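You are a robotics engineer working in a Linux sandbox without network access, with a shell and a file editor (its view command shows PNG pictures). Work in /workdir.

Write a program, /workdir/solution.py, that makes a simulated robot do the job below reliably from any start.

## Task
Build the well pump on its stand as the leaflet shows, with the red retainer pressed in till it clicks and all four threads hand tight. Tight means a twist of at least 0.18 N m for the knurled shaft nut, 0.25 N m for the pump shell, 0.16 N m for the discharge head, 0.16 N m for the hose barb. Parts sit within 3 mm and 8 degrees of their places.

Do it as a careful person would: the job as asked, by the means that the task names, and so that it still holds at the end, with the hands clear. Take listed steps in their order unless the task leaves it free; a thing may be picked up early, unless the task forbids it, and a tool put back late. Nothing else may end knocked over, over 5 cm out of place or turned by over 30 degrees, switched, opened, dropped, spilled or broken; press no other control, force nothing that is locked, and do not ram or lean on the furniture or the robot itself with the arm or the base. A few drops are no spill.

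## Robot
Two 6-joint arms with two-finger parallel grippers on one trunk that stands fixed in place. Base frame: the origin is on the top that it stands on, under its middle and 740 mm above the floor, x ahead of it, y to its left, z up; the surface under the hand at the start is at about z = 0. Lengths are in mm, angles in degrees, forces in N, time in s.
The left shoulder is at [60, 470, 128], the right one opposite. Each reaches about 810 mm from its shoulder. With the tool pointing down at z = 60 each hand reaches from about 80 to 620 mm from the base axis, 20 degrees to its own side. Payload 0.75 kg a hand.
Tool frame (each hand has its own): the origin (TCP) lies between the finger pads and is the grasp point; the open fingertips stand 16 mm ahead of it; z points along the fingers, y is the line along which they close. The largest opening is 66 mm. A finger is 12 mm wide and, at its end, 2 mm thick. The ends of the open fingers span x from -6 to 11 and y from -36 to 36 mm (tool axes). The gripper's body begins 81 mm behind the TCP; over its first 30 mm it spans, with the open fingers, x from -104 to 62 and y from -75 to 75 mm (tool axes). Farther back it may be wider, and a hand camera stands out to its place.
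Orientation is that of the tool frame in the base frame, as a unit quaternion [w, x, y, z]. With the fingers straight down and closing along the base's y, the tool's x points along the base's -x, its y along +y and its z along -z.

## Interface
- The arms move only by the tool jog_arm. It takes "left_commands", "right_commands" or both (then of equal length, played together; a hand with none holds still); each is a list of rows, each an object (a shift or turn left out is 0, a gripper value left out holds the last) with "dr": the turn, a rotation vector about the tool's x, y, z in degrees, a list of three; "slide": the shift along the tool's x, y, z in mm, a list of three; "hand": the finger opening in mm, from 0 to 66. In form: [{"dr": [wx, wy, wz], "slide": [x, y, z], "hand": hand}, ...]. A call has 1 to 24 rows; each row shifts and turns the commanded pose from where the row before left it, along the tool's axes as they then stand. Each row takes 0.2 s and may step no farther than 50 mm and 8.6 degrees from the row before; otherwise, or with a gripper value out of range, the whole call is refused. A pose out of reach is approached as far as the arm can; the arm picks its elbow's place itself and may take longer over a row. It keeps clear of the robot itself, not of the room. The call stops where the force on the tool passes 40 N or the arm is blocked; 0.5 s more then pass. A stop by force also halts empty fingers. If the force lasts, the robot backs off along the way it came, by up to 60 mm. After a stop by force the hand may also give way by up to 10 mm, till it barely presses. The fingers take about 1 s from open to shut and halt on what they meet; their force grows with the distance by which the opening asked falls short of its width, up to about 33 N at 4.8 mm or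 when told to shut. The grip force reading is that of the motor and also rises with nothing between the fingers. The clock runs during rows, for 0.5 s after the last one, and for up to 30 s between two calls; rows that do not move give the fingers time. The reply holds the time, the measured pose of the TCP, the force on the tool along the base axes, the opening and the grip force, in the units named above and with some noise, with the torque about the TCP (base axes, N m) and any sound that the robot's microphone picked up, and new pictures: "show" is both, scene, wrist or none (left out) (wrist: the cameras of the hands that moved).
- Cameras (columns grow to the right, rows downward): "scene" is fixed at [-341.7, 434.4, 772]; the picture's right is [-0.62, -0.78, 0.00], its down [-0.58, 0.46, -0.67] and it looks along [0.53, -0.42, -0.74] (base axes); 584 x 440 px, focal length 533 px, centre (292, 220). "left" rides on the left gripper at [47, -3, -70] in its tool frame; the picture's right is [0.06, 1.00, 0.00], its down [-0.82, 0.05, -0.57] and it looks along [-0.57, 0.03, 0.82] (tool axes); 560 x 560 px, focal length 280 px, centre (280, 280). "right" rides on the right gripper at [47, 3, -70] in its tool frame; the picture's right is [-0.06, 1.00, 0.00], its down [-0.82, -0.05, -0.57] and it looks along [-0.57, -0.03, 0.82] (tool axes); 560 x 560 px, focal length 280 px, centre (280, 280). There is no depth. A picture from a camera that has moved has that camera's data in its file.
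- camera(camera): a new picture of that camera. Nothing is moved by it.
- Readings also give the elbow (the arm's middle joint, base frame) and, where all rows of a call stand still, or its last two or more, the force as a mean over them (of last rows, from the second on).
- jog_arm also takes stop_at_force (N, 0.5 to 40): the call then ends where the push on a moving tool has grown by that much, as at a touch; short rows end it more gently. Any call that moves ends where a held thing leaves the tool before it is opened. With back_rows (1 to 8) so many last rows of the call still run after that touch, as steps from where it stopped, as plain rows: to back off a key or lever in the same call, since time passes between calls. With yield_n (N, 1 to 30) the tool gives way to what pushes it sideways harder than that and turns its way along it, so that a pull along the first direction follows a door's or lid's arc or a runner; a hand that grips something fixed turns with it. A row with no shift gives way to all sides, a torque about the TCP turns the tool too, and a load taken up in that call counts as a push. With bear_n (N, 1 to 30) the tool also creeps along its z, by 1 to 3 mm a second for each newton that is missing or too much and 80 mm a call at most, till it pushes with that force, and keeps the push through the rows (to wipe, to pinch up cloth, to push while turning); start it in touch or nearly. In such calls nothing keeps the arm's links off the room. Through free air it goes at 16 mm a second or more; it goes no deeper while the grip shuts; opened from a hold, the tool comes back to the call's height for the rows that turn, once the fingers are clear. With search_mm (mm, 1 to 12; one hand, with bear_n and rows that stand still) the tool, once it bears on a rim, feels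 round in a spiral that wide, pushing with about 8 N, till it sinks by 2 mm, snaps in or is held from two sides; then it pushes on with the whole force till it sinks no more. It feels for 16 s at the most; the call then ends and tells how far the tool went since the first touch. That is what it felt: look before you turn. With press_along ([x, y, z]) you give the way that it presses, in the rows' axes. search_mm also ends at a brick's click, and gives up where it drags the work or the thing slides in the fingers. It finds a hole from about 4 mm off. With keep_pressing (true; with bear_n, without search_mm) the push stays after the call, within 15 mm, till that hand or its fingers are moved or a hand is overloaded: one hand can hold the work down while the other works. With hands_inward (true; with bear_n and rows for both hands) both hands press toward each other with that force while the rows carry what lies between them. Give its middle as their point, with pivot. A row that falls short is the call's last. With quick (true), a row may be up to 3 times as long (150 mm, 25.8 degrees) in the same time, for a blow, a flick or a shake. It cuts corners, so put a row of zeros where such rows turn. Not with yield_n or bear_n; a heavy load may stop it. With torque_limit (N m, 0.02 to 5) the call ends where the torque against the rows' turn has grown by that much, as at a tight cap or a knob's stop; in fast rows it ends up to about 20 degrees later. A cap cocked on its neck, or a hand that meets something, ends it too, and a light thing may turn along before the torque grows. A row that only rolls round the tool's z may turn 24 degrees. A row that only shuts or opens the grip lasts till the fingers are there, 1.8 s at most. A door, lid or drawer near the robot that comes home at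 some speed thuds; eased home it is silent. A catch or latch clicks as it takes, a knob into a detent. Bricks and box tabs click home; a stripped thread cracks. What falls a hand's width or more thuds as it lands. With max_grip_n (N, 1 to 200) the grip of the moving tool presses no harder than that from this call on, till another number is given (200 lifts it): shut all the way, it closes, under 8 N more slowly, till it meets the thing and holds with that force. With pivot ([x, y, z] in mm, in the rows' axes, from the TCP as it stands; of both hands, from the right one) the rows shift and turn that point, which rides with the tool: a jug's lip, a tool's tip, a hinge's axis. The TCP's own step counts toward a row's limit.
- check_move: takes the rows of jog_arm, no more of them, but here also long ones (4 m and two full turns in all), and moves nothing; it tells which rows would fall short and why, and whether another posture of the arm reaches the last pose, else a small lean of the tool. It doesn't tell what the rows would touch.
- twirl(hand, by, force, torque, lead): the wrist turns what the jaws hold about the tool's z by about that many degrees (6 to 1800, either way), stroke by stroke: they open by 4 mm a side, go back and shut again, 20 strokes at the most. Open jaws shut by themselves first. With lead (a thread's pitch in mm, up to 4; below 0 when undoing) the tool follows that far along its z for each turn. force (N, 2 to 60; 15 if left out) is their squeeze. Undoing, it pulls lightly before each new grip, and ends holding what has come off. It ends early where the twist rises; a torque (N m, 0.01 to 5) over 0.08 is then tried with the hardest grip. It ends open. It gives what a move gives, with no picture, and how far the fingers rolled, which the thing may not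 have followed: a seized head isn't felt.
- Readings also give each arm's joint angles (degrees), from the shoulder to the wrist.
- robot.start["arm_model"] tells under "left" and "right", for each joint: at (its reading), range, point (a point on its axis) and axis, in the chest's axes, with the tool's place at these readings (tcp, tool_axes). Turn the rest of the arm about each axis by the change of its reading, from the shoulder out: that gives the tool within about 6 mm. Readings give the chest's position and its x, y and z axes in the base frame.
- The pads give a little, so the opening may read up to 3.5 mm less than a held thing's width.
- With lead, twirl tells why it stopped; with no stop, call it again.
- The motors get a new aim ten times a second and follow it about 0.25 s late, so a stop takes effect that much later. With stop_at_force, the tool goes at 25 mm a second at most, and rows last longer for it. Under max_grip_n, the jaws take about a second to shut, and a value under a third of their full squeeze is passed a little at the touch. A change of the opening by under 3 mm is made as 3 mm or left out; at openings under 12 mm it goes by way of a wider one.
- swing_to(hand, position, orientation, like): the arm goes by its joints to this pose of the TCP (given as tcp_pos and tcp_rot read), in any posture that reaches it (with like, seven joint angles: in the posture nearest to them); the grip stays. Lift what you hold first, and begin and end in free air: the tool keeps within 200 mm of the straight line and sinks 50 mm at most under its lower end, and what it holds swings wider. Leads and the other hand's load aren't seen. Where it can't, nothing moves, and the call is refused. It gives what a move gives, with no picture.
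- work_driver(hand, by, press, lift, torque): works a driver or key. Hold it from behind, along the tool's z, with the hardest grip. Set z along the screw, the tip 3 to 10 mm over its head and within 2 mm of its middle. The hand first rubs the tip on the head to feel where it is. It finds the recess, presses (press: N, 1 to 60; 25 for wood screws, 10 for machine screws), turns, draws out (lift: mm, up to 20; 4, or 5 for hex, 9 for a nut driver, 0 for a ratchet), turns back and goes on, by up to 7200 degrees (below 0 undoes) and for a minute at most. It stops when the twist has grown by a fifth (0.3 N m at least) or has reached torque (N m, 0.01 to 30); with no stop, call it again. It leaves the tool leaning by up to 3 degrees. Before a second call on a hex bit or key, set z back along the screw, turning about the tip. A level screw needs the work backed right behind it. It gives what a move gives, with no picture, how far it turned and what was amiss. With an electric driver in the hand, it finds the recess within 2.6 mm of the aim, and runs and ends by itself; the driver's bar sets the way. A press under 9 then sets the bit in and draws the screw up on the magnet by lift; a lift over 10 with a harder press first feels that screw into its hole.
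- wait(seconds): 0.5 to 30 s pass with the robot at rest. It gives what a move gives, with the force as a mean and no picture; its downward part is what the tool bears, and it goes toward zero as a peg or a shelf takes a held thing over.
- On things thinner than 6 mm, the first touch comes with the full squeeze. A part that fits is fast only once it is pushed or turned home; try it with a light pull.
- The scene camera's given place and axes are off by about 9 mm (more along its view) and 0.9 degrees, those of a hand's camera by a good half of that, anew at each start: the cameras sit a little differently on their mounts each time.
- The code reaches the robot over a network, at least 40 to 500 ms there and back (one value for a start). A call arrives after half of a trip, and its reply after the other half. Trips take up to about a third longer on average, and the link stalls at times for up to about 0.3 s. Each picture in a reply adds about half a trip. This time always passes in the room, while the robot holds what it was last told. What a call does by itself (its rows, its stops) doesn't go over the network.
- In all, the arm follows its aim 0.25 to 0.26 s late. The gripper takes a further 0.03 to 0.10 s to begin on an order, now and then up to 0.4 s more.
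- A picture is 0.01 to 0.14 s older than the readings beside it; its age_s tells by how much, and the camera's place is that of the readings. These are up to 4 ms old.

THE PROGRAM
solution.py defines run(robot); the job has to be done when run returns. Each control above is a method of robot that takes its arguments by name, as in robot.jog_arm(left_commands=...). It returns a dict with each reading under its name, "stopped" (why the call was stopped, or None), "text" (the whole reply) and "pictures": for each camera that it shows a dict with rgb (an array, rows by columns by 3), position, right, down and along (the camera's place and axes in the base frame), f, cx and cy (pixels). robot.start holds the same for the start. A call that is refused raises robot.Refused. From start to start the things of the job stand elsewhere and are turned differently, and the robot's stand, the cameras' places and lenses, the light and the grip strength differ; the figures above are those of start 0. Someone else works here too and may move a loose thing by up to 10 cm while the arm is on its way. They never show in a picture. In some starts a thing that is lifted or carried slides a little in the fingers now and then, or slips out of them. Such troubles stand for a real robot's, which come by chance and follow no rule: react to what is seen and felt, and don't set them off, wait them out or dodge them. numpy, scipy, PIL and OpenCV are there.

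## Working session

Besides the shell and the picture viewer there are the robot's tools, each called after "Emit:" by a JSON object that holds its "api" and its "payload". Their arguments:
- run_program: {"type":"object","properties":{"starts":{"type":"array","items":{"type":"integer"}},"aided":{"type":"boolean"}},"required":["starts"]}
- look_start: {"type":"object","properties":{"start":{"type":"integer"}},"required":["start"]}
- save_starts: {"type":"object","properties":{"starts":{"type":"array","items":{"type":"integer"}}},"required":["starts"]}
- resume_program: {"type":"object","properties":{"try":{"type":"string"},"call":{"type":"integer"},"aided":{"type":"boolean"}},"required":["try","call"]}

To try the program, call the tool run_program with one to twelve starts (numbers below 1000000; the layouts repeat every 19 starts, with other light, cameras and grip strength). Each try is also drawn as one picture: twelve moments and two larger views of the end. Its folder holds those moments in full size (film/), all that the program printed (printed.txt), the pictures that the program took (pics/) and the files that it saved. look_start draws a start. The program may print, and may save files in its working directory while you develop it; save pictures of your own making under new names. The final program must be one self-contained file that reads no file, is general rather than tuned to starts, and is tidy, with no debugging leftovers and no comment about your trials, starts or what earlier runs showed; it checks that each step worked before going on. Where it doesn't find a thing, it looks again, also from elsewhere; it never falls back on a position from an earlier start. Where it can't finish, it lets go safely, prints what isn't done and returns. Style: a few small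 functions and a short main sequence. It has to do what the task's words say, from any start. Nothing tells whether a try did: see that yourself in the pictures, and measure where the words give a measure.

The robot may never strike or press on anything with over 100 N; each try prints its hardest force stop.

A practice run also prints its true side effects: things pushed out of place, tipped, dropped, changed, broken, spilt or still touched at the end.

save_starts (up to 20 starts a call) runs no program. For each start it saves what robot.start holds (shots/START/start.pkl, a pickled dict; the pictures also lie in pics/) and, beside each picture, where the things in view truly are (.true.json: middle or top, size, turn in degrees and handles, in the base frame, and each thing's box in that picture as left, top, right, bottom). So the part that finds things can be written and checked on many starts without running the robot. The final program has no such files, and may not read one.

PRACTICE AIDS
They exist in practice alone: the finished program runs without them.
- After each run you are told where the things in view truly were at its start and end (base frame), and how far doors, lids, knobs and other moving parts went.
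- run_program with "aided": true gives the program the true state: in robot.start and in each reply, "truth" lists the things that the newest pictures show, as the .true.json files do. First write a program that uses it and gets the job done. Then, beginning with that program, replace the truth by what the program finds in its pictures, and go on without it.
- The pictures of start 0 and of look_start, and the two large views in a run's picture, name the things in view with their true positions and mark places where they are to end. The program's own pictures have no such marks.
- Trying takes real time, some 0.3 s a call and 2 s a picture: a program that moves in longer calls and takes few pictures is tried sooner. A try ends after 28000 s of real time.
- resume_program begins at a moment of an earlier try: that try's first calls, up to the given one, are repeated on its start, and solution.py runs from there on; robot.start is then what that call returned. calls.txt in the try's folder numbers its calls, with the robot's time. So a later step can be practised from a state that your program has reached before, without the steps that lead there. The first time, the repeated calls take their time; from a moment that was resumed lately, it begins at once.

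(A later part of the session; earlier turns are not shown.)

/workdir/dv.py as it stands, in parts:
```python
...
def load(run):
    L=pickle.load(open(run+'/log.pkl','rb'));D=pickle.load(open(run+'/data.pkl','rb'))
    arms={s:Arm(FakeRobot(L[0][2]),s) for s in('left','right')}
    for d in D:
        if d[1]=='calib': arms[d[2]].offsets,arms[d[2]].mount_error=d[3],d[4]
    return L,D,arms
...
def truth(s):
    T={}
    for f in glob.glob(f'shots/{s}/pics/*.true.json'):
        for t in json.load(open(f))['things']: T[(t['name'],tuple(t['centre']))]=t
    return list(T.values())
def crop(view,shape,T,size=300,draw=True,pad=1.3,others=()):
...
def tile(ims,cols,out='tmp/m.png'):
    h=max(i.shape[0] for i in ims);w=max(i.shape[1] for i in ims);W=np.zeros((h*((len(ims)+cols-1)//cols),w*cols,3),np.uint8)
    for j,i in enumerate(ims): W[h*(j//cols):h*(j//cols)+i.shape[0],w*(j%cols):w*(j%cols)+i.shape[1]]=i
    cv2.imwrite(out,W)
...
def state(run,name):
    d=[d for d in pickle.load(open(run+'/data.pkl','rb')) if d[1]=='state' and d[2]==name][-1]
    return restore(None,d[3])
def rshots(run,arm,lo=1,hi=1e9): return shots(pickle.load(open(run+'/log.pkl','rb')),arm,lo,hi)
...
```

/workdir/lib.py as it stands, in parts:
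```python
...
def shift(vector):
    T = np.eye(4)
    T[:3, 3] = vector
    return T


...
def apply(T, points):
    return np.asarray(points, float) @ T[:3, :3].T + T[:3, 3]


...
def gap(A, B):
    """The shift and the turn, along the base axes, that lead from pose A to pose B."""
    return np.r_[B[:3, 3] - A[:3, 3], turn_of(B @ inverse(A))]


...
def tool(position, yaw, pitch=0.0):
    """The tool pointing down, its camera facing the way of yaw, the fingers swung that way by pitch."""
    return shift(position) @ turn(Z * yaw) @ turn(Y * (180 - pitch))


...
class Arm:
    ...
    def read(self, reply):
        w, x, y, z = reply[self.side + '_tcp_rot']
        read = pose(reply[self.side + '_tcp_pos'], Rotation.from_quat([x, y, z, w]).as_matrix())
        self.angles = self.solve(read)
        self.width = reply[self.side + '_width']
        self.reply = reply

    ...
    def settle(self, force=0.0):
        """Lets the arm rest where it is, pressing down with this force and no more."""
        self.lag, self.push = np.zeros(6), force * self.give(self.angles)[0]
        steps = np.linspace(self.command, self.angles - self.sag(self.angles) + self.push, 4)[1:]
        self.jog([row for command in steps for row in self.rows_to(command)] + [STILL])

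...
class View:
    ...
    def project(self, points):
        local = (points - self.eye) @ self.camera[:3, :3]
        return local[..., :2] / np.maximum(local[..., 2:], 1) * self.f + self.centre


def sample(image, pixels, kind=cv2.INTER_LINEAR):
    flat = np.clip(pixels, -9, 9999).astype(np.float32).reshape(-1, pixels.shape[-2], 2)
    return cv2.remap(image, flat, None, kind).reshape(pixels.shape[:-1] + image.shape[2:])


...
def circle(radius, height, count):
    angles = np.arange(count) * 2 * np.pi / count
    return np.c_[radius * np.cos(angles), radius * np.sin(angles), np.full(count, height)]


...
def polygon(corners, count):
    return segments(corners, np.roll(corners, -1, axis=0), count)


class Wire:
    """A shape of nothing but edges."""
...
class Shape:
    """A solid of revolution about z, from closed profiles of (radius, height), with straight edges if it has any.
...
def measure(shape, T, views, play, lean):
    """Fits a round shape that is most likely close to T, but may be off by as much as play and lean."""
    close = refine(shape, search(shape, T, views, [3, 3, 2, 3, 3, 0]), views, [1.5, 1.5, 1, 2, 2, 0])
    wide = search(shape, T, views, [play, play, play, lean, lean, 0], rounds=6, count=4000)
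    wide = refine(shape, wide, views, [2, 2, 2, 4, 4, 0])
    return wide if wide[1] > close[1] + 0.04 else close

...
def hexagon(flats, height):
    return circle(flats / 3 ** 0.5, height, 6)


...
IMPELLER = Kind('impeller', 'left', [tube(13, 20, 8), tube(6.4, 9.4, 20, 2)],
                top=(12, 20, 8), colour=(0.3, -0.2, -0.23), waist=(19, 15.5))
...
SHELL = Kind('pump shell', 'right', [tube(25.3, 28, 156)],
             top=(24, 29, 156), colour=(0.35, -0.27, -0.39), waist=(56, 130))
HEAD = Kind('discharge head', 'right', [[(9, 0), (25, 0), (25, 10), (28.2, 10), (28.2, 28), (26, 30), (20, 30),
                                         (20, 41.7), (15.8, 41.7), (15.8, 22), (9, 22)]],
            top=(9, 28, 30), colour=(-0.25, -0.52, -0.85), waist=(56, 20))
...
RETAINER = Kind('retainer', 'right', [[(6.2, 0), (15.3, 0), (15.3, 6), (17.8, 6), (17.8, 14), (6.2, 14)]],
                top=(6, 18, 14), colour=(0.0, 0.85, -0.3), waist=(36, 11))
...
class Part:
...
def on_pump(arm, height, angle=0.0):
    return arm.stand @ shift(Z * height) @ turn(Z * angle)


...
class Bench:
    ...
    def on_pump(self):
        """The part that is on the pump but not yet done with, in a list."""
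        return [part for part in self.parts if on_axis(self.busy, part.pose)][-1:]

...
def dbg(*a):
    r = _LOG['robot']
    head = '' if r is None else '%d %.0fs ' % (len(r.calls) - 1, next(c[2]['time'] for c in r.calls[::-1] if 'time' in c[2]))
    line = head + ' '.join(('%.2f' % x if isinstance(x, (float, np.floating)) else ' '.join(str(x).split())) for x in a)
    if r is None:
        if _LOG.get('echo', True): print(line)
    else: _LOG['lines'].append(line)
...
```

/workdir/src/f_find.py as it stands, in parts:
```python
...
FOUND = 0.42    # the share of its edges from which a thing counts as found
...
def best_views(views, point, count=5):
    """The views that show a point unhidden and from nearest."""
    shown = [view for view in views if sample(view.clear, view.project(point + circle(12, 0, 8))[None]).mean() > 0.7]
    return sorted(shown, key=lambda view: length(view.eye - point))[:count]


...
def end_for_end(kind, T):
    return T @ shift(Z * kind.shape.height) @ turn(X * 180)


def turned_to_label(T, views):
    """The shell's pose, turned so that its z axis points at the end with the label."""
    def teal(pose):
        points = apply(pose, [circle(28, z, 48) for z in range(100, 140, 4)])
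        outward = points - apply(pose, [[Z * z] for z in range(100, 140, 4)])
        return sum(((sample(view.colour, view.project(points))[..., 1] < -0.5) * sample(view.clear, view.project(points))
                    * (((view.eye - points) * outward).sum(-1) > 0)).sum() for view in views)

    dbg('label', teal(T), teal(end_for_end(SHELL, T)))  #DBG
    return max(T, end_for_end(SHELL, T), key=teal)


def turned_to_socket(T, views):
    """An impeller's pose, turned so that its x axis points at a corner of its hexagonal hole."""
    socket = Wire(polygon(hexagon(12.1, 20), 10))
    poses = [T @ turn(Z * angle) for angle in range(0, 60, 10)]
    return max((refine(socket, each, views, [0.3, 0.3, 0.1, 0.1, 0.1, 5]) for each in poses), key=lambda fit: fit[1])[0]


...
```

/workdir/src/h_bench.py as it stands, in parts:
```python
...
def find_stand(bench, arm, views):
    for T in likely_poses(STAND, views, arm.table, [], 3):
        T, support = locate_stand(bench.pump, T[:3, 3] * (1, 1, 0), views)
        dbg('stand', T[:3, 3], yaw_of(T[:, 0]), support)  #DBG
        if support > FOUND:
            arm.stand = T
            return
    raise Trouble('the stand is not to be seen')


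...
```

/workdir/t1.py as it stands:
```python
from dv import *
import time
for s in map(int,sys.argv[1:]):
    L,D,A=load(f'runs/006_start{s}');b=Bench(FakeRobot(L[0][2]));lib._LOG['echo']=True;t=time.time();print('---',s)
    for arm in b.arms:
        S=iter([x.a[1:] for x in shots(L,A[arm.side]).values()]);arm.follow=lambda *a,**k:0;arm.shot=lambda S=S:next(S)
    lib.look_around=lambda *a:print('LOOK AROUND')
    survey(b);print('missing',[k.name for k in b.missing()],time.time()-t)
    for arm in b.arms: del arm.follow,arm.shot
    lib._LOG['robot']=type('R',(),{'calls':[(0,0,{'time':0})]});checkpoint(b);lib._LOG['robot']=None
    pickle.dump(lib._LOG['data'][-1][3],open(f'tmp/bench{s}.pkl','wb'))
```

View /workdir/tmp/m.png

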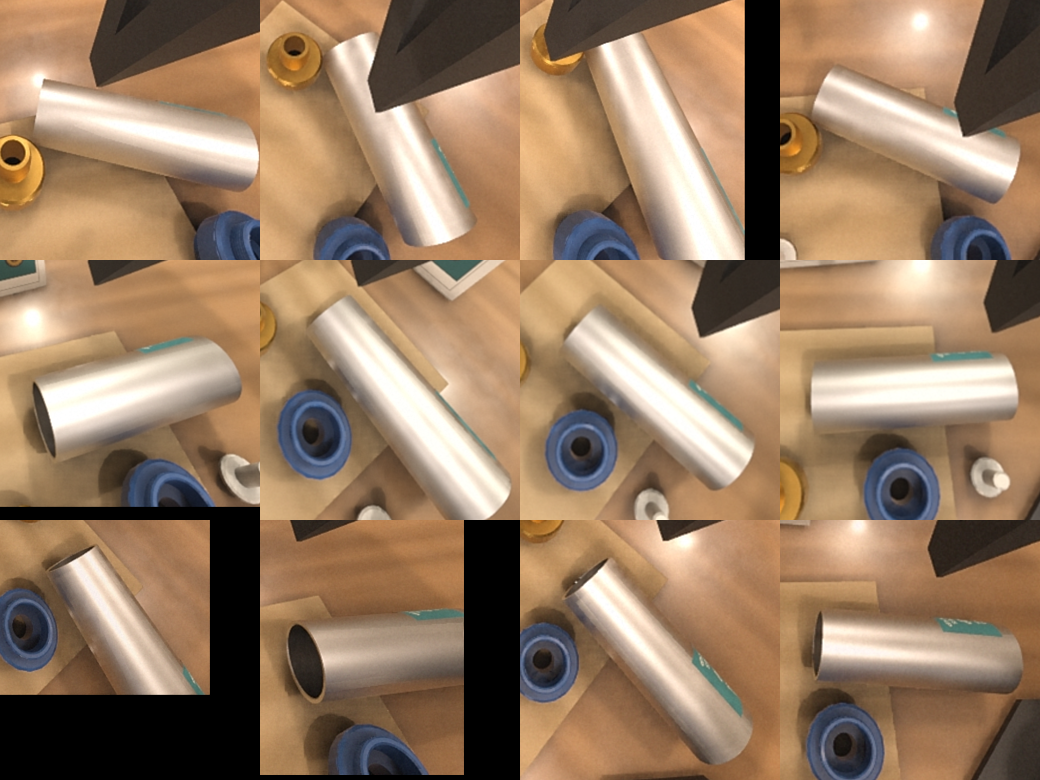

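```bash
cd /workdir && export OMP_NUM_THREADS=1 && python - <<'E'
p='src/f_find.py';s=open(p).read()
old=s[s.index("def turned_to_label("):s.index("def turned_to_socket(")]
new='''def label_seen(T, views):
    """How much of the shell's teal label the views show at its upper end, less what they show at the lower one."""
    rings = np.array([circle(28, z, 90) for z in (*range(100, 140, 4), *range(20, 60, 4))])
    points, outward, seen = apply(T, rings), (rings * (1, 1, 0)) @ T[:3, :3].T, 0
    for view in views:
        shown = (sample(view.clear, view.project(points)) > 0.9) & (((view.eye - points) * outward).sum(-1) > 0)
        if shown.any():
            colours = sample(view.colour, view.project(points))
            _, red, green = (colours - np.median(colours[shown], axis=0)).transpose(2, 0, 1)
            teal = shown & (red < -0.3) & (green - red > 0.3)
            seen += teal[:10].sum() - teal[10:].sum()
    dbg('label', seen)  #DBG
    return seen


'''
s=s.replace(old,new);open(p,'w').write(s)
p='src/h_bench.py';s=open(p).read()
s=s.replace('''                if support > FOUND:
                    if kind is IMPELLER:
                        T = turned_to_socket(T, best_views(views, T[:3, 3]))
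                    bench.parts.append(Part(kind, turned_to_label(T, views) if kind is SHELL else T))
''','''                if support > FOUND and kind is SHELL:
                    label = label_seen(T, views)
                    if abs(label) > 8 or not lying:
                        bench.parts.append(Part(kind, end_for_end(kind, T) if label < -8 else T))
                elif support > FOUND:
                    bench.parts.append(Part(kind, turned_to_socket(T, views) if kind is IMPELLER else T))
''')
open(p,'w').write(s)
p='src/f_find.py';s=open(p).read()
s=s.replace("    socket = Wire(polygon(hexagon(12.1, 20), 10))\n","    socket, views = Wire(polygon(hexagon(12.1, 20), 10)), best_views(views, apply(T, 20 * Z)) or views\n")
open(p,'w').write(s)
E
python build.py; (python t1.py 1 6 11 12 > tmp/a.txt & python t1.py 18 14 0 4 > tmp/b.txt; wait) ; grep -E "label|missing" tmp/a.txt tmp/b.txt -h | tr '\n' ' '; python build.py -r runs/032_start0 retainer -o 477
```

```text
label -387 missing [] 14.340577125549316 label -236 missing [] 13.754724502563477 label 59 missing [] 14.766164779663086 label -191 missing [] 14.598166465759277 label -235 missing [] 13.416498184204102 label 313 missing ['hose barb'] 14.69198727607727 label 583 missing [] 12.302844524383545 label 527 missing [] 12.876692295074463 resume at call 496
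```

Emit:
{"api": "resume_program", "payload": {"try": "032_start0", "call": 496, "aided": true}}

```text
start 0: the program ran to its end; ended at 1420 s after 261 calls; force stops 4, the hardest at 44 N; side effects: none; picture: runs/033_start0/film.png
truly, at the start (base frame, mm): pump stand middle [195.0, -36.0, 93.0], turned -82.0 degrees; impeller middle [95.0, 284.0, 18.0], turned 66.0 degrees; diffuser middle [243.0, 352.0, 17.0], turned 162.0 degrees; impeller middle [97.0, 215.0, 18.0], turned -90.0 degrees; diffuser middle [247.0, 215.0, 19.0], turned -90.0 degrees; impeller middle [114.0, 119.0, 18.0], turned 12.0 degrees; diffuser middle [247.0, 133.0, 19.0], turned -90.0 degrees; impeller middle [29.0, 321.0, 18.0], turned -173.0 degrees; diffuser middle [173.0, 297.0, 19.0], turned -90.0 degrees; impeller middle [23.0, 215.0, 18.0], turned -90.0 degrees; diffuser middle [173.0, 215.0, 19.0], turned -90.0 degrees; inlet screen middle [61.0, -181.0, 21.0], turned -61.0 degrees; bearing sleeve middle [173.0, 160.0, 14.0], turned 19.0 degrees; valve poppet middle [129.0, -181.0, 29.0], turned -89.0 degrees; knurled shaft nut middle [-12.0, 127.0, 14.0], turned 169.0 degrees; pump shell middle [220.0, -269.0, 86.0], turned -89.0 degrees
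truly, at the end (base frame, mm): pump stand middle [194.0, -35.0, 93.0], turned -89.0 degrees; inlet screen middle [194.0, -35.0, 31.0], turned -21.0 degrees; valve poppet middle [194.0, -35.0, 225.0], turned -121.0 degrees; pump shell middle [194.0, -35.0, 122.0], turned -98.0 degrees; discharge head middle [194.0, -35.0, 211.0], turned -89.0 degrees; valve retainer middle [194.0, -35.0, 233.0], turned 97.0 degrees; hose barb middle [219.0, -179.0, 37.0], turned -89.0 degrees; stage board middle [135.0, 215.0, 4.0], turned -90.0 degrees; well pump leaflet middle [453.0, -58.0, 133.0], turned -76.0 degrees; casing board middle [130.0, -225.0, 7.0], turned -89.0 degrees
Trying again: the retainer is not home
Trying again: the retainer is not home
Trying again: the retainer does not go on
Trying again: the retainer is not home
Trying again: the retainer is not home
Trying again: the retainer is not home
Trying again: the retainer is not home
bench, step)
    ~~~~~~~^^^^^^^^^^^^^
  File "solution.py", line 1450, in install
    raise Trouble('the %s could not be fitted' % step.kind.name)
<run_path>.Trouble: the retainer could not be fitted
```

```bash
cd /workdir && cut -c1-200 runs/033_start0/dbg.txt | head -120
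```

```text
0 890s ===== s16 retainer
0 890s fetch 14.24
0 890s pick right retainer [ 8.68 -320.27 7.52] 24.36 pitch 38.00
2 898s look retainer [-0.8 -1.6 0.54 -0.38 -1.11 -0.5 ] 0.61
3 900s look retainer [-0.1 0.06 -0.26 0.46 0.43 0.19] 0.59
3 900s trim [-1.42 3.78 2.3 ] [ 1.43 0.45 -0.1 ]
4 902s trim [ 1.38 -2.65 -1.93] [-0.46 -0.06 -0.29]
5 902s trim [0.02 1.4 1.41] [ 0.11 -0.03 -0.16]
6 904s trim [ 0.28 1.2 -1.4 ] [ 0.22 0.18 -0.01]
8 906s gripped 33.10 [ 0.57 -3.03 -1.88 -1.08 -0.17 0.33]
9 907s fitting 2.90 320 224 [73.63 5.44 89.86 -2.47 48.17 4.89]
11 916s load [-1.39 0.46 3.39 0.32 -1.58 -0.3 ] 0.52 33.10
11 916s stand [ 0.02 -1.08 -2.35] 0.50
11 916s fitting 2.80 320 224 [74.14 5.57 88.68 -3.96 50.92 8.42]
12 918s trim [0.23 0.29 0.62] [0.18 0.12 0.03]
13 919s press [ 1.15 -0.71 243.32] [ 0.49 0.52 -0.23] 0.99 [1.16, 3.74, 1.84]
14 921s press [ 0.8 0.16 235.11] [ 0.09 -0.07 -0.08] 1.39 [1.21, 2.46, 1.08]
15 923s press [ 0.85 -1.99 228.99] [ 0.86 0.16 -0.14] 2.85 [0.78, 2.22, 4.54]
16 925s press [ 1.34 -2.44 226.73] [ 1.01 -0.32 -0.1 ] 6.23 [0.6, 1.09, 9.28]
17 926s press [ 1.3 -2.07 226.42] [1.18 0.22 0.08] 10.43 [1.3, 5.32, 13.03]
18 928s press [ 1.06 -2.04 226.34] [ 1.25 -0.01 -0.08] 14.60 [3.11, 6.26, 16.91]
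19 929s press [ 0.86 -1.75 226.13] [ 1.17 0.15 -0.28] 18.65 [4.29, 10.14, 20.21]
20 931s press [ 0.46 -1.29 225.69] [0.89 0.01 0.08] 22.49 [4.73, 12.23, 26.38]
21 932s press [ 0.28 -0.91 225.69] [ 0.86 -0.01 0.17] 26.35 [5.36, 12.45, 31.13]
22 934s press [ 0.06 -0.35 225.57] [0.7 0.02 0.16] 30.15 [6.05, 12.5, 33.63]
23 935s CUT right ['stopped in row 3 (right hand): the force on the tool passed its limit at 44 N (the readings are from after the stop); the commanded pose is now the measured one']
23 935s press [ 0.64 -1.42 227.23] [ 1.12 -0.14 0.13] 33.84 None
23 935s CAUGHT 227.23 224
26 938s load [-0.84 0.41 0.28 -0.79 -3.52 0.58] 0.51 33.10
26 938s stand [-0.15 0.12 1.53] 0.50
27 940s trim [-0.21 0.4 -7.34] [-0.7 -0.04 -0. ]
28 941s trim [-0.29 -1.32 0.62] [-0.02 0.27 0.03]
29 942s trim [ 0.56 -0.43 1.95] [ 0.17 0. -0.02]
30 943s trim [ 0.04 -0.07 1.95] [0.28 0.22 0.05]
31 944s press [ 0.95 -1.81 226.79] [ 0.86 0.05 -0.14] 2.97 [0.98, 5.0, 2.19]
32 946s press [ 0.97 -1.91 226.44] [ 1.24 -0.15 0.08] 7.44 [0.52, 2.0, 10.76]
33 948s press [ 0.97 -1.45 226.11] [1.11 0.03 0.12] 11.71 [2.2, 4.54, 14.35]
34 949s press [ 0.83 -1.3 226.02] [ 1.12 0.07 -0.04] 15.94 [3.82, 8.98, 16.99]
35 951s press [ 0.19 -0.38 224.86] [ 0.68 0.37 -0.24] 19.56 [5.14, 8.87, 20.38]
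36 952s press [ 0.18 -0.31 224.86] [ 0.77 0.43 -0.21] 23.23 [5.36, 10.98, 25.22]
37 954s press [ 0.19 -0.19 224.86] [ 0.8 0.63 -0.32] 26.89 [5.53, 12.47, 29.95]
38 955s press [ 0.05 0.33 225.23] [ 0.62 0.95 -0.43] 30.74 [6.14, 11.76, 32.1]
39 957s press [ -0.28 0.65 225.22] [ 0.54 0.92 -0.61] 33.00 [6.47, 12.94, 33.99]
42 961s released retainer [-1.12 -2.4 5.65 0.31 -0.14 0.06] 0.83
42 961s TROUBLE the retainer is not home
56 1004s stand [-0.04 0.41 0.8 ] 0.56
56 1004s on axis [ 0.29 1.08 227.79] 0.59
56 1004s fetch 5.42
56 1004s pick right retainer [194.14 -37.5 226.17] 0.44 pitch 0.00
57 1010s look retainer [ 0.07 0.25 4.97 2.73 -1.38 0.2 ] 0.52
58 1012s look retainer [-0.02 0.01 -2.41 -2.71 0.52 -0.07] 0.42
58 1012s trim [ 2.03 -0.93 -0.18] [-2.48 0.88 -0.46]
59 1013s trim [1.86 0.75 0.16] [-2.06 0.9 -0.13]
60 1014s trim [ 1.62 1.63 -1.53] [-2.11 1.15 0.03]
61 1015s trim [-1.47 0.22 -1.68] [-0.2 -0.31 0.2 ]
63 1017s gripped 33.10 [-0.46 -0.64 -0.87 -0.28 0.2 0.11]
66 1021s trim [-0.4 -1.16 1.09] [ 0.06 0.23 -0.01]
67 1022s trim [-0.02 0.6 2.52] [ 0.44 0.09 -0.02]
68 1023s trim [-0.01 -0.9 -1.99] [-0.22 0.03 0.08]
69 1024s trim [-0.6 -0.05 -3.1 ] [-0.11 0.25 -0.01]
71 1027s press [ -0.35 1.16 230.22] [ 0.4 -0.47 -0.33] 3.85 [0.88, 2.33, 7.84]
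72 1029s press [ -0.28 1.07 229.96] [ 0.88 -0.55 -0.32] 11.23 [0.26, -0.23, 18.4]
73 1030s press [ -0.12 1.3 228.73] [ 1.07 -0.41 -0.32] 17.77 [-1.62, -2.4, 21.19]
74 1032s press [ -0.05 0.95 226.26] [ 0.93 -0.22 -0.39] 23.24 [-0.3, -0.36, 27.3]
75 1034s press [ -0.15 1.01 224.76] [ 0.81 -0.45 -0.32] 28.92 [0.17, -0.02, 31.65]
76 1035s press [ -0.13 0.97 224.55] [ 0.91 -0.38 -0.32] 32.82 [0.45, -2.31, 36.81]
79 1040s released retainer [-0.56 -2.48 7.84 -2.07 0.6 -0.15] 0.70
79 1040s TROUBLE the retainer is not home
94 1079s stand [ 0.01 -0.1 0.08] 0.55
94 1079s on axis [ 0.79 1.86 226.76] 0.61
94 1079s fetch 5.59
94 1079s pick right retainer [193.65 -38.39 225.15] 0.36 pitch 10.00
95 1085s look retainer [-0.28 -1.08 5.13 -2.45 0.21 -0.16] 0.65
96 1087s look retainer [ 0.05 0.76 -1.76 0.71 0.66 -0.04] 0.55
96 1087s trim [ 0.04 -0.63 -0.35] [1.1 0.56 0.19]
97 1088s gripped 33.10 [-0.65 -0.23 0.18 0.96 0.74 0.36]
101 1094s trim [ 0.35 1.64 -3.35] [-0.16 0.01 0.11]
102 1095s trim [ 0.3 1.52 -2.94] [-0.22 0.12 -0.14]
103 1096s trim [ 0.23 0.98 -3.33] [-0.31 0.04 0.01]
104 1097s trim [ 0.23 1.42 -3.11] [-0.48 0.06 0.1 ]
106 1099s press [ 0.28 -0.47 230.9 ] [ 1.23 0.07 -0.06] 6.76 [-2.76, -8.66, 19.5]
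107 1101s press [ -0.04 -0.03 228.6 ] [ 1.15 0.02 -0.32] 11.78 [-1.66, -7.54, 24.29]
108 1103s press [ -0.05 0.68 227.73] [ 0.89 -0.04 -0.08] 17.86 [-1.94, -9.7, 25.58]
109 1105s press [ -0.29 0.5 227.01] [ 1.09 0.11 -0.32] 24.08 [-0.55, -7.36, 29.29]
110 1106s CUT right ['stopped in row 4 (right hand): the force on the tool passed its limit at 40 N (the readings are from after the stop); the commanded pose is now the measured one']
110 1106s press [ -0.35 0.44 226.62] [ 1.01 0.2 -0.22] 30.54 None
110 1106s CAUGHT 226.62 224
113 1110s TROUBLE the retainer does not go on
116 1115s set down [ 130. -260. -0.5] 0.00
117 1120s load [-0.34 0.77 -0.95 0.02 -3.82 0.05] 0.68 33.10
119 1123s press [ 0.85 0.88 16.37] [-0.15 0.41 0.09] -0.08 [0.17, 0.52, 1.09]
120 1125s press [ 1.56 -0.25 9.93] [ 0.14 0.03 -0.08] 5.33 [-0.88, -3.41, 13.81]
121 1126s press [-0.22 -2.98 8.52] [ 0.94 -0.05 0.26] 16.06 [-4.83, -8.95, 30.65]
122 1128s press [-0.6 -3.94 7.57] [ 1.44 -0.09 -0.23] 16.55 [-5.15, -9.33, 33.75]
125 1133s released retainer [-0.17 -1.06 3.73 0.59 -0.2 0.26] 0.70
137 1169s stand [ 0.16 0.23 -0.22] 0.60
137 1169s fetch 4.36
137 1169s pick right retainer [ 129.94 -255.75 9.03] 1.48 pitch 0.00
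138 1174s look retainer [ 0.45 -0.65 2.37 2.78 -2.78 -0.24] 0.73
139 1176s look retainer [ 0.07 0.24 -1.55 0.9 -0.38 -0. ] 0.51
139 1176s trim [ 1.47 -0.7 -2.61] [ 1.2 -0.39 -0.17]
140 1177s trim [-1.36 0.6 -1.34] [-0.31 -0.05 0.32]
141 1178s trim [-0.49 0.66 -1.13] [-0.44 -0.28 0.41]
142 1179s gripped 33.10 [ 1.06 0.74 -1.05 -0.5 -0.6 0.14]
143 1180s fitting 3.11 20 224 [ 72.39 32.17 46.63 0.89 101.48 -7.39]
144 1184s load [-2.34 0.55 0.78 -0.41 2.96 0.05] 0.53 33.10
144 1184s stand [0.04 0.25 0.01] 0.73
144 1184s fitting 3.08 20 224 [72.29 28.86 51.57 0.87 96.85 -7.58]
145 1185s trim [-0.37 -1.72 3.47] [ 0.52 -0.32 -0.06]
146 1186s trim [ 0.35 -0.49 -0.1 ] [-0.28 -0.1 0.03]
147 1188s press [ 0.74 -0.13 242.39] [ 0.28 0.1 -0.03] 0.24 [1.84, 5.11, 2.18]
148 1190s press [ 0.65 0.03 235.1 ] [0.03 0.04 0.06] 1.67 [1.54, 4.55, 2.25]
149 1192s press [ 0.52 0.63 229.48] [ 0.26 -0.06 0.22] 4.32 [1.7, 2.91, 4.66]
150 1193s press [ 0.62 0.7 228.95] [ 0.98 -0.35 -0.2 ] 11.34 [0.56, 1.04, 13.94]
151 1195s press [ 0.69 0.46 228.64] [ 1.21 -0.45 -0.2 ] 18.50 [0.45, 1.16, 18.32]
152 1197s press [ 0.47 1.22 227.04] [ 1.15 -0.2 -0.03] 24.57 [-0.06, 3.15, 24.14]
153 1199s press [ 0.99 2.05 223.67] [ 0.3 -0.63 -0.12] 29.19 [0.05, 1.05, 31.02]
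154 1200s press [ 1. 2.14 223.57] [ 0.32 -0.47 -0.04] 32.92 [-1.0, 0.03, 32.04]
157 1205s released retainer [-0.37 -3.25 7.39 -1.66 -0.39 0.04] 0.68
157 1205s TROUBLE the retainer is not home
```

View /workdir/runs/033_start0/film.png

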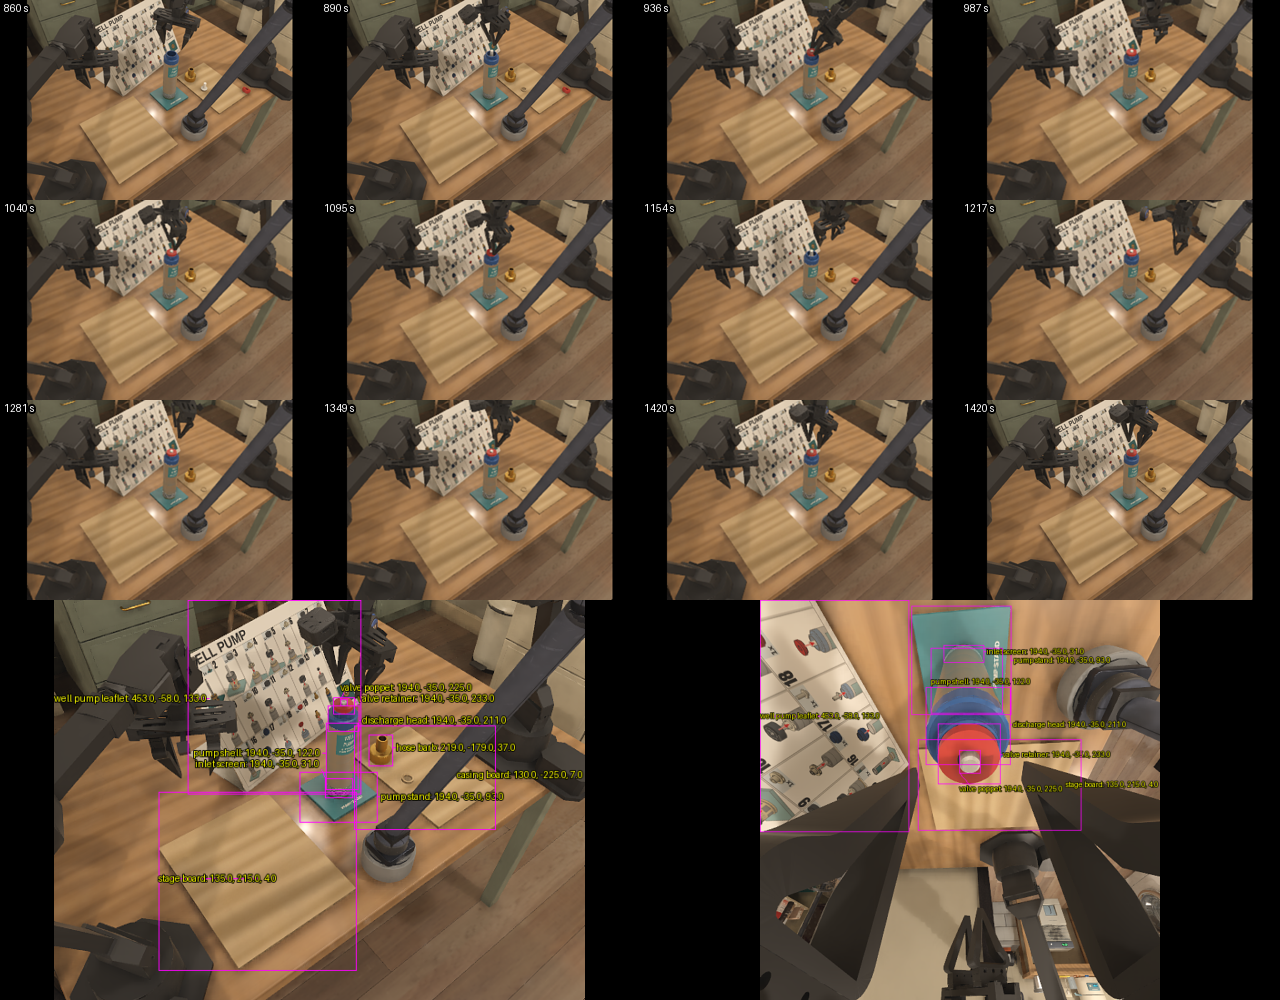

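```bash
cd /workdir && export OMP_NUM_THREADS=1 && cat > t5.py <<'E'
from dv import *
L=pickle.load(open('runs/033_start0/log.pkl','rb'))
last=None
for i,(n,k,r) in enumerate(L):
    t=[(t['centre'],t['foot_top_z'],t.get('tilt'),t['size']) for t in r.get('truth',[]) if 'retainer' in t['name']]
    if t and t!=last: print(i,t);last=t
    if r.get('sound'): print(i,r['sound'])
print(L[20][2]['text'][:1500])
b=state('runs/033_start0','s16');arm=b.arms[0]
S=rshots('runs/033_start0',arm)
print(list(S))
ims=[]
for i in (11,26,42,48,50,51,57,79,117,125,138):
    if i in S:
        v=S[i]();T=on_pump(arm,215) if i<110 else shift([130,-256,0])
        if i in (11,117): 
            T=v.tool@shift([0,0,10])
        ims.append(label(crop(v,HEAD.shape,T,330,False,1.0),str(i)))
tile(ims,4)
E
python t5.py
```

```text
0 [([12.0, -324.0, 12.0], [-5.0, 30.0], 25, [37.0, 37.0, 14.0])]
8 [([11.0, -324.0, 13.0], [-5.0, 30.0], 25, [37.0, 37.0, 14.0])]
9 [([5.0, -328.0, 57.0], [40.0, 75.0], 25, [37.0, 37.0, 14.0])]
10 [([29.0, -118.0, 236.0], [219.0, 254.0], 28, [37.0, 37.0, 14.0])]
11 [([195.0, -33.0, 260.0], [253.0, 268.0], 1, [37.0, 37.0, 14.0])]
12 [([193.0, -38.0, 258.0], [250.0, 266.0], 2, [37.0, 37.0, 14.0])]
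13 [([193.0, -36.0, 251.0], [243.0, 259.0], 2, [37.0, 37.0, 14.0])]
14 [([193.0, -37.0, 243.0], [235.0, 251.0], 2, [37.0, 37.0, 14.0])]
15 [([194.0, -36.0, 237.0], [229.0, 244.0], 2, [37.0, 37.0, 14.0])]
16 [([194.0, -35.0, 234.0], [227.0, 242.0], 1, [37.0, 37.0, 14.0])]
18 [([194.0, -36.0, 234.0], [227.0, 241.0], 1, [37.0, 37.0, 14.0])]
19 [([194.0, -36.0, 234.0], [227.0, 242.0], 1, [37.0, 37.0, 14.0])]
20 [([194.0, -37.0, 234.0], [226.0, 241.0], 1, [37.0, 37.0, 14.0])]
23 [([194.0, -36.0, 235.0], [227.0, 243.0], 2, [37.0, 37.0, 14.0])]
24 [([194.0, -36.0, 236.0], [228.0, 243.0], 2, [37.0, 37.0, 14.0])]
25 [([194.0, -37.0, 250.0], [243.0, 258.0], 2, [37.0, 37.0, 14.0])]
27 [([194.0, -38.0, 247.0], [240.0, 255.0], 2, [37.0, 37.0, 14.0])]
28 [([194.0, -36.0, 240.0], [232.0, 247.0], 2, [37.0, 37.0, 14.0])]
29 [([193.0, -37.0, 238.0], [230.0, 246.0], 3, [37.0, 37.0, 14.0])]
30 [([194.0, -37.0, 238.0], [230.0, 246.0], 3, [37.0, 37.0, 14.0])]
31 [([194.0, -36.0, 235.0], [227.0, 243.0], 2, [37.0, 37.0, 14.0])]
32 [([194.0, -35.0, 234.0], [227.0, 242.0], 1, [37.0, 37.0, 14.0])]
33 [([194.0, -36.0, 234.0], [227.0, 241.0], 0, [37.0, 37.0, 14.0])]
35 [([194.0, -37.0, 234.0], [226.0, 241.0], 1, [37.0, 37.0, 14.0])]
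39 [([194.0, -38.0, 234.0], [227.0, 241.0], 1, [37.0, 37.0, 14.0])]
40 [([194.0, -36.0, 235.0], [228.0, 243.0], 2, [37.0, 37.0, 14.0])]
41 [([194.0, -35.0, 234.0], [227.0, 241.0], 0, [37.0, 37.0, 14.0])]
64 [([194.0, -35.0, 234.0], [227.0, 242.0], 0, [37.0, 37.0, 14.0])]
65 [([193.0, -34.0, 245.0], [237.0, 252.0], 1, [37.0, 37.0, 14.0])]
66 [([195.0, -33.0, 239.0], [231.0, 246.0], 1, [37.0, 37.0, 14.0])]
67 [([194.0, -35.0, 237.0], [229.0, 245.0], 2, [37.0, 37.0, 14.0])]
68 [([194.0, -33.0, 242.0], [234.0, 249.0], 1, [37.0, 37.0, 14.0])]
69 [([195.0, -34.0, 243.0], [235.0, 250.0], 1, [37.0, 37.0, 14.0])]
70 [([194.0, -33.0, 239.0], [231.0, 246.0], 1, [37.0, 37.0, 14.0])]
71 [([194.0, -35.0, 234.0], [227.0, 242.0], 0, [37.0, 37.0, 14.0])]
72 [([194.0, -35.0, 234.0], [227.0, 241.0], 1, [37.0, 37.0, 14.0])]
73 [([194.0, -35.0, 233.0], [226.0, 240.0], 0, [37.0, 37.0, 14.0])]
99 [([194.0, -35.0, 236.0], [229.0, 244.0], 0, [37.0, 37.0, 14.0])]
100 [([194.0, -35.0, 236.0], [229.0, 243.0], 0, [37.0, 37.0, 14.0])]
101 [([194.0, -35.0, 235.0], [227.0, 242.0], 2, [37.0, 37.0, 14.0])]
102 [([194.0, -35.0, 234.0], [227.0, 242.0], 1, [37.0, 37.0, 14.0])]
103 [([194.0, -34.0, 235.0], [227.0, 242.0], 1, [37.0, 37.0, 14.0])]
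104 [([194.0, -35.0, 234.0], [227.0, 242.0], 0, [37.0, 37.0, 14.0])]
105 [([194.0, -34.0, 234.0], [227.0, 242.0], 0, [37.0, 37.0, 14.0])]
106 [([194.0, -33.0, 235.0], [227.0, 242.0], 0, [37.0, 37.0, 14.0])]
107 [([194.0, -34.0, 234.0], [227.0, 241.0], 0, [37.0, 37.0, 14.0])]
108 [([194.0, -35.0, 233.0], [226.0, 240.0], 0, [37.0, 37.0, 14.0])]
115 [([194.0, -34.0, 252.0], [243.0, 260.0], 3, [37.0, 37.0, 14.0])]
116 [([193.0, -35.0, 273.0], [265.0, 282.0], 4, [37.0, 37.0, 14.0])]
117 [([133.0, -256.0, 50.0], [41.0, 58.0], 3, [37.0, 37.0, 14.0])]
118 [([134.0, -258.0, 31.0], [23.0, 38.0], 1, [37.0, 37.0, 14.0])]
119 [([133.0, -259.0, 22.0], [14.0, 29.0], 1, [37.0, 37.0, 14.0])]
120 [([132.0, -257.0, 15.0], [8.0, 23.0], 1, [37.0, 37.0, 14.0])]
121 [([133.0, -255.0, 15.0], [8.0, 22.0], 0, [37.0, 37.0, 14.0])]
122 [([133.0, -254.0, 15.0], [8.0, 22.0], 0, [37.0, 37.0, 14.0])]
124 [([133.0, -255.0, 15.0], [8.0, 22.0], 0, [37.0, 37.0, 14.0])]
142 [([133.0, -251.0, 15.0], [8.0, 22.0], 0, [37.0, 37.0, 14.0])]
143 [([133.0, -252.0, 60.0], [53.0, 67.0], 0, [37.0, 37.0, 14.0])]
144 [([194.0, -33.0, 262.0], [253.0, 271.0], 4, [37.0, 37.0, 14.0])]
145 [([195.0, -32.0, 252.0], [244.0, 260.0], 2, [37.0, 37.0, 14.0])]
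146 [([194.0, -34.0, 256.0], [249.0, 264.0], 2, [37.0, 37.0, 14.0])]
147 [([194.0, -34.0, 247.0], [240.0, 255.0], 2, [37.0, 37.0, 14.0])]
148 [([194.0, -34.0, 240.0], [232.0, 248.0], 2, [37.0, 37.0, 14.0])]
149 [([194.0, -35.0, 235.0], [227.0, 242.0], 1, [37.0, 37.0, 14.0])]
150 [([194.0, -35.0, 234.0], [227.0, 241.0], 1, [37.0, 37.0, 14.0])]
152 [([194.0, -35.0, 233.0], [226.0, 240.0], 0, [37.0, 37.0, 14.0])]
177 [([195.0, -34.0, 239.0], [231.0, 247.0], 2, [37.0, 37.0, 14.0])]
178 [([194.0, -33.0, 239.0], [231.0, 247.0], 2, [37.0, 37.0, 14.0])]
179 [([194.0, -34.0, 237.0], [228.0, 246.0], 4, [37.0, 37.0, 14.0])]
180 [([195.0, -35.0, 234.0], [227.0, 241.0], 0, [37.0, 37.0, 14.0])]
185 [([195.0, -35.0, 234.0], [227.0, 241.0], 1, [37.0, 37.0, 14.0])]
186 [([194.0, -35.0, 233.0], [226.0, 240.0], 0, [37.0, 37.0, 14.0])]
213 [([195.0, -34.0, 240.0], [233.0, 247.0], 1, [37.0, 37.0, 14.0])]
214 [([195.0, -34.0, 237.0], [230.0, 245.0], 1, [37.0, 37.0, 14.0])]
219 [([195.0, -35.0, 234.0], [227.0, 242.0], 1, [37.0, 37.0, 14.0])]
221 [([194.0, -35.0, 233.0], [226.0, 240.0], 0, [37.0, 37.0, 14.0])]
247 [([194.0, -33.0, 241.0], [233.0, 249.0], 2, [37.0, 37.0, 14.0])]
248 [([194.0, -32.0, 239.0], [231.0, 247.0], 3, [37.0, 37.0, 14.0])]
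249 [([193.0, -35.0, 238.0], [230.0, 246.0], 2, [37.0, 37.0, 14.0])]
250 [([193.0, -35.0, 238.0], [230.0, 245.0], 2, [37.0, 37.0, 14.0])]
253 [([194.0, -35.0, 234.0], [227.0, 241.0], 0, [37.0, 37.0, 14.0])]
254 [([195.0, -35.0, 234.0], [227.0, 241.0], 0, [37.0, 37.0, 14.0])]
255 [([194.0, -35.0, 233.0], [226.0, 240.0], 0, [37.0, 37.0, 14.0])]
time: 930.9
left_tcp_pos: [194.2, 261.0, 253.4]
left_tcp_rot: [-0.007, 0.234, 0.972, -0.013]
left_contact_force: [0.3, -0.5, 0.4]
left_mean force: [-0.24, 0.11, 0.12]
left_ft_torque: [0.02, -0.02, 0.0]
left_width: 42.9
left_grip_force: 0.1
left_joint angles: [56.0, -21.0, 0.0, 106.5, 1.6, 94.2, 29.0]
left_elbow: [31.0, 513.1, 429.0]
right_tcp_pos: [188.0, -41.7, 253.7]
right_tcp_rot: [0.262, -0.546, 0.774, 0.184]
right_contact_force: [5.0, 11.6, 26.3]
right_mean force: [4.73, 12.23, 26.38]
right_ft_torque: [0.05, -0.49, -0.25]
right_width: 33.1
right_grip_force: 32.9
right_joint angles: [74.5, -6.3, 0.0, 100.1, -3.3, 48.9, 5.3]
right_elbow: [66.9, -443.9, 432.9]
right joints allow a turn about the tool's z of: [170.0, -180.0]
chest position: [-0.1, -0.3, 128.0]
chest axes: [[1.0, 0.0, 0.0002], [0.0, 1.0, -0.0001], [-0.0002, 0.0001, 1.0]]
heard: snap
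[2, 3, 11, 26, 42, 45, 46, 47, 48, 49, 50, 51, 52, 53, 54, 55, 56, 57, 58, 79, 82, 83, 84, 85, 86, 87, 88, 89, 90, 91, 92, 93, 94, 95, 96, 117, 125, 126, 127, 128, 129, 130, 131, 132, 133, 134, 135, 136, 137, 138, 139, 144, 157, 160, 161, 162, 163, 164, 165, 166, 167, 168, 169, 170, 171, 172, 173, 174, 192, 195, 196, 197, 198, 199, 200, 201, 202, 203, 204, 205, 206, 207, 208, 209, 227, 230, 231, 232, 233, 234, 235, 236, 237, 238, 239, 240, 241, 242, 243, 244, 261]
```

View /workdir/tmp/m.png

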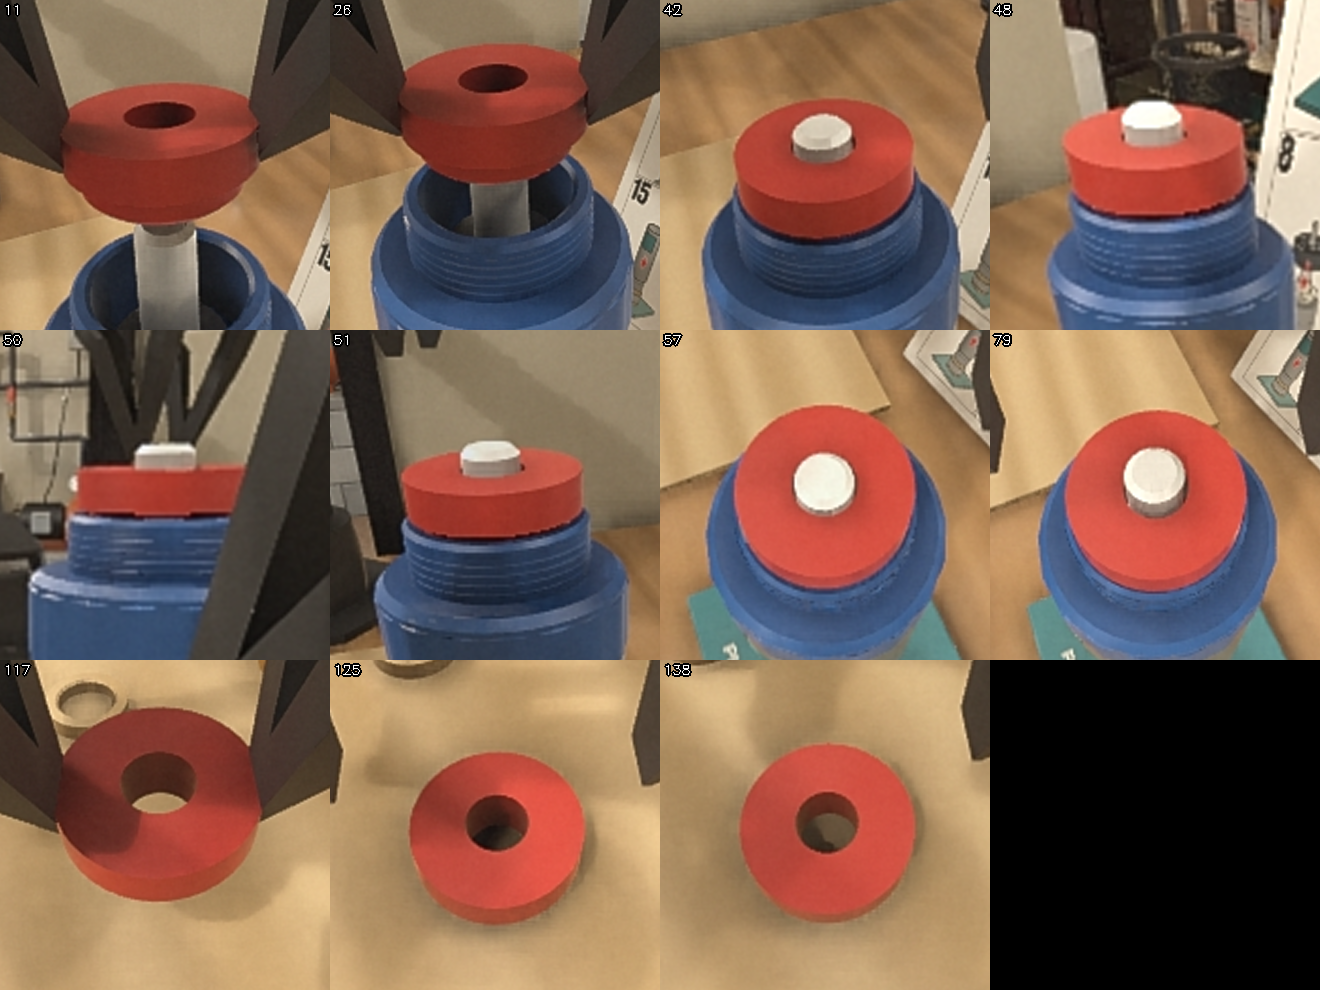

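```bash
cd /workdir && export OMP_NUM_THREADS=1 && cat > t5.py <<'E'
import pickle,glob,re
for run in ('033_start0','032_start0','030_start0','025_start0','024_start0','020_start0','019_start0','023_start0'):
    L=pickle.load(open('runs/%s/log.pkl'%run,'rb'))
    print(run,[(i,r.get('heard'),r.get('right_mean force',[0,0,0])[2]) for i,(n,k,r) in enumerate(L) if 'heard' in r.get('text','')])
print(L[5][2].keys())
E
python t5.py; cut -c1-170 runs/033_start0/dbg.txt | sed -n 121,150p
```

```text
033_start0 [(20, 'snap', 26.38), (23, 'pop', 0), (35, 'snap', 20.38), (40, 'pop', 0), (73, 'snap', 21.19), (99, 'pop', -2.83), (108, 'snap', 25.58), (115, 'pop', -5.93), (152, 'snap', 24.14), (177, 'pop', -2.26), (186, 'snap', 25.11), (213, 'pop', -2.18), (221, 'snap', 20.75), (247, 'pop', -2.65), (255, 'snap', 23.32)]
032_start0 []
030_start0 []
025_start0 []
024_start0 []
020_start0 []
019_start0 []
023_start0 []
dict_keys(['stopped', 'text', 'time', 'left_tcp_pos', 'left_tcp_rot', 'left_contact_force', 'left_ft_torque', 'left_width', 'left_grip_force', 'left_joint angles', 'left_elbow', 'right_tcp_pos', 'right_tcp_rot', 'right_contact_force', 'right_ft_torque', 'right_width', 'right_grip_force', 'right_joint angles', 'right_elbow', "left joints allow a turn about the tool's z of", 'chest position', 'chest axes', 'truth', 'pictures'])
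172 1244s stand [-0.03 -0.37 -0.04] 0.55
172 1244s on axis [ 0.32 1.38 226.71] 0.53
172 1244s fetch 5.64
172 1244s pick right retainer [194.3 -37.78 225.09] 0.84 pitch 10.00
173 1250s look retainer [-0.62 -1.94 5.15 -3.23 -0.58 -0.07] 0.60
174 1252s look retainer [-0.14 1.48 -2.74 2.01 1.24 0.05] 0.51
174 1252s trim [ 0.74 -0.82 -1.41] [ 2.2 0.84 -0.29]
175 1253s gripped 35.70 [-0.56 -0.34 -1.56 2.09 0.76 -0.04]
179 1259s trim [ 0.8 1.27 -2.68] [-0.21 -0.16 0.03]
180 1260s trim [ 0.27 1.34 -0.01] [ 0.15 -0.09 0.11]
181 1261s trim [ 0.27 1.34 -0.01] [ 0.15 -0.09 0.11]
182 1262s trim [ 0.27 1.34 -0.01] [ 0.15 -0.09 0.11]
184 1264s press [ 0.17 1.21 229.84] [ 0.65 -0.37 0.06] 6.88 [0.29, -2.89, 11.62]
185 1266s press [ 0.22 1.16 229.53] [ 0.75 -0.05 -0.27] 13.50 [-0.66, -5.78, 19.69]
186 1268s press [ 0.39 1.59 228.05] [ 0.68 0.32 -0.41] 19.23 [-0.1, -5.44, 25.11]
187 1270s press [ 0.27 1.55 224.26] [ 0.56 0.52 -0.4 ] 23.23 [1.66, -4.18, 27.62]
188 1271s press [ 0.29 1.41 224.05] [ 0.65 0.57 -0.29] 27.87 [2.62, -3.32, 38.83]
189 1272s CUT right ['stopped in row 4 (right hand): the force on the tool passed its limit at 40 N (the readings are from after the stop); the commanded pose is now the 
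189 1272s press [ 0.24 1.58 224.15] [ 0.73 0.89 -0.37] 32.59 None
192 1277s released retainer [-1.62 -3.2 7.9 -1.69 -0.08 -0.56] 0.67
192 1277s TROUBLE the retainer is not home
207 1316s stand [-0.05 -0.11 0.01] 0.56
207 1316s on axis [ 0.97 2.76 226.9 ] 0.69
207 1316s fetch 5.51
207 1316s pick right retainer [193.6 -39.28 225.3 ] 0.32 pitch 10.00
208 1321s look retainer [-0.07 0.29 4. -1.6 -0.34 -0.02] 0.62
209 1324s look retainer [ 0.1 0.38 -1.42 -0.27 -0.06 -0.01] 0.50
209 1324s trim [0.46 0.55 1.77] [-0.02 -0.47 -0.07]
210 1325s trim [0.2 0.66 1.57] [ 0.04 -0.17 0.37]
211 1326s gripped 35.40 [-0.24 0.95 -0.23 0.07 -0.02 0.48]
```

```bash
cd /workdir && export OMP_NUM_THREADS=1
cat > t5.py <<'E'
from dv import *
print({t['name']:t['size'] for t in truth(0)})
b=state('runs/033_start0','s16');arm=b.arms[0]
S=rshots('runs/033_start0',arm)
ims=[]
sh=Shape([[(6.5, 0), (14.3, 0), (15.8,2), (15.8, 6), (18.5, 6), (18.5, 14), (6.5, 14)]])
for i,T in ((11,on_pump(arm,253)),(26,on_pump(arm,243)),(42,on_pump(arm,227)),(79,on_pump(arm,226)),(117,shift([130,-260,41])),(125,shift([130,-256,8])),(138,shift([130,-256,8])),(2,b.parts[-1].pose)):
    v=S[i]()
    if i==2: T=[p.pose for p in b.parts if p.kind is RETAINER][0]
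    T2,s=measure(sh,T,[v],8,8);print(i,gap(T,T2),s)
    ims.append(label(crop(v,sh,T2,330,True,1.3),str(i)))
tile(ims,4)
E
python t5.py
```

```text
{'pump stand': [120.0, 120.0, 186.0], 'impeller': [39.0, 40.0, 20.0], 'diffuser': [49.0, 49.0, 22.0], 'inlet screen': [56.0, 56.0, 26.0], 'bearing sleeve': [19.0, 19.0, 12.0], 'valve poppet': [28.0, 28.0, 42.0], 'knurled shaft nut': [28.0, 28.0, 12.0], 'pump shell': [56.0, 56.0, 156.0]}
11 [ 0.45  0.85  0.47 -1.08  0.48 -0.01] 0.7209516449632258
26 [-0.67 -3.57  0.66  1.25 -0.22  0.01] 0.6812773693245812
42 [-0.1  -0.18  0.29  0.08 -0.15 -0.  ] 0.5695712497511548
79 [-0.16 -0.83  1.16 -0.94  1.04  0.01] 0.6357690931869008
117 [ 0.2   3.81  0.5   2.58 -0.44 -0.02] 0.7340904811626806
125 [ 0.68  0.72 -0.9   1.17 -0.48  0.01] 0.7453561532632645
138 [ 0.93  1.24 -1.46  3.4  -0.93 -0.02] 0.750522733136618
2 [-0.43 -2.37 -1.15  0.83 -0.3  -0.16] 0.74906789412114
```

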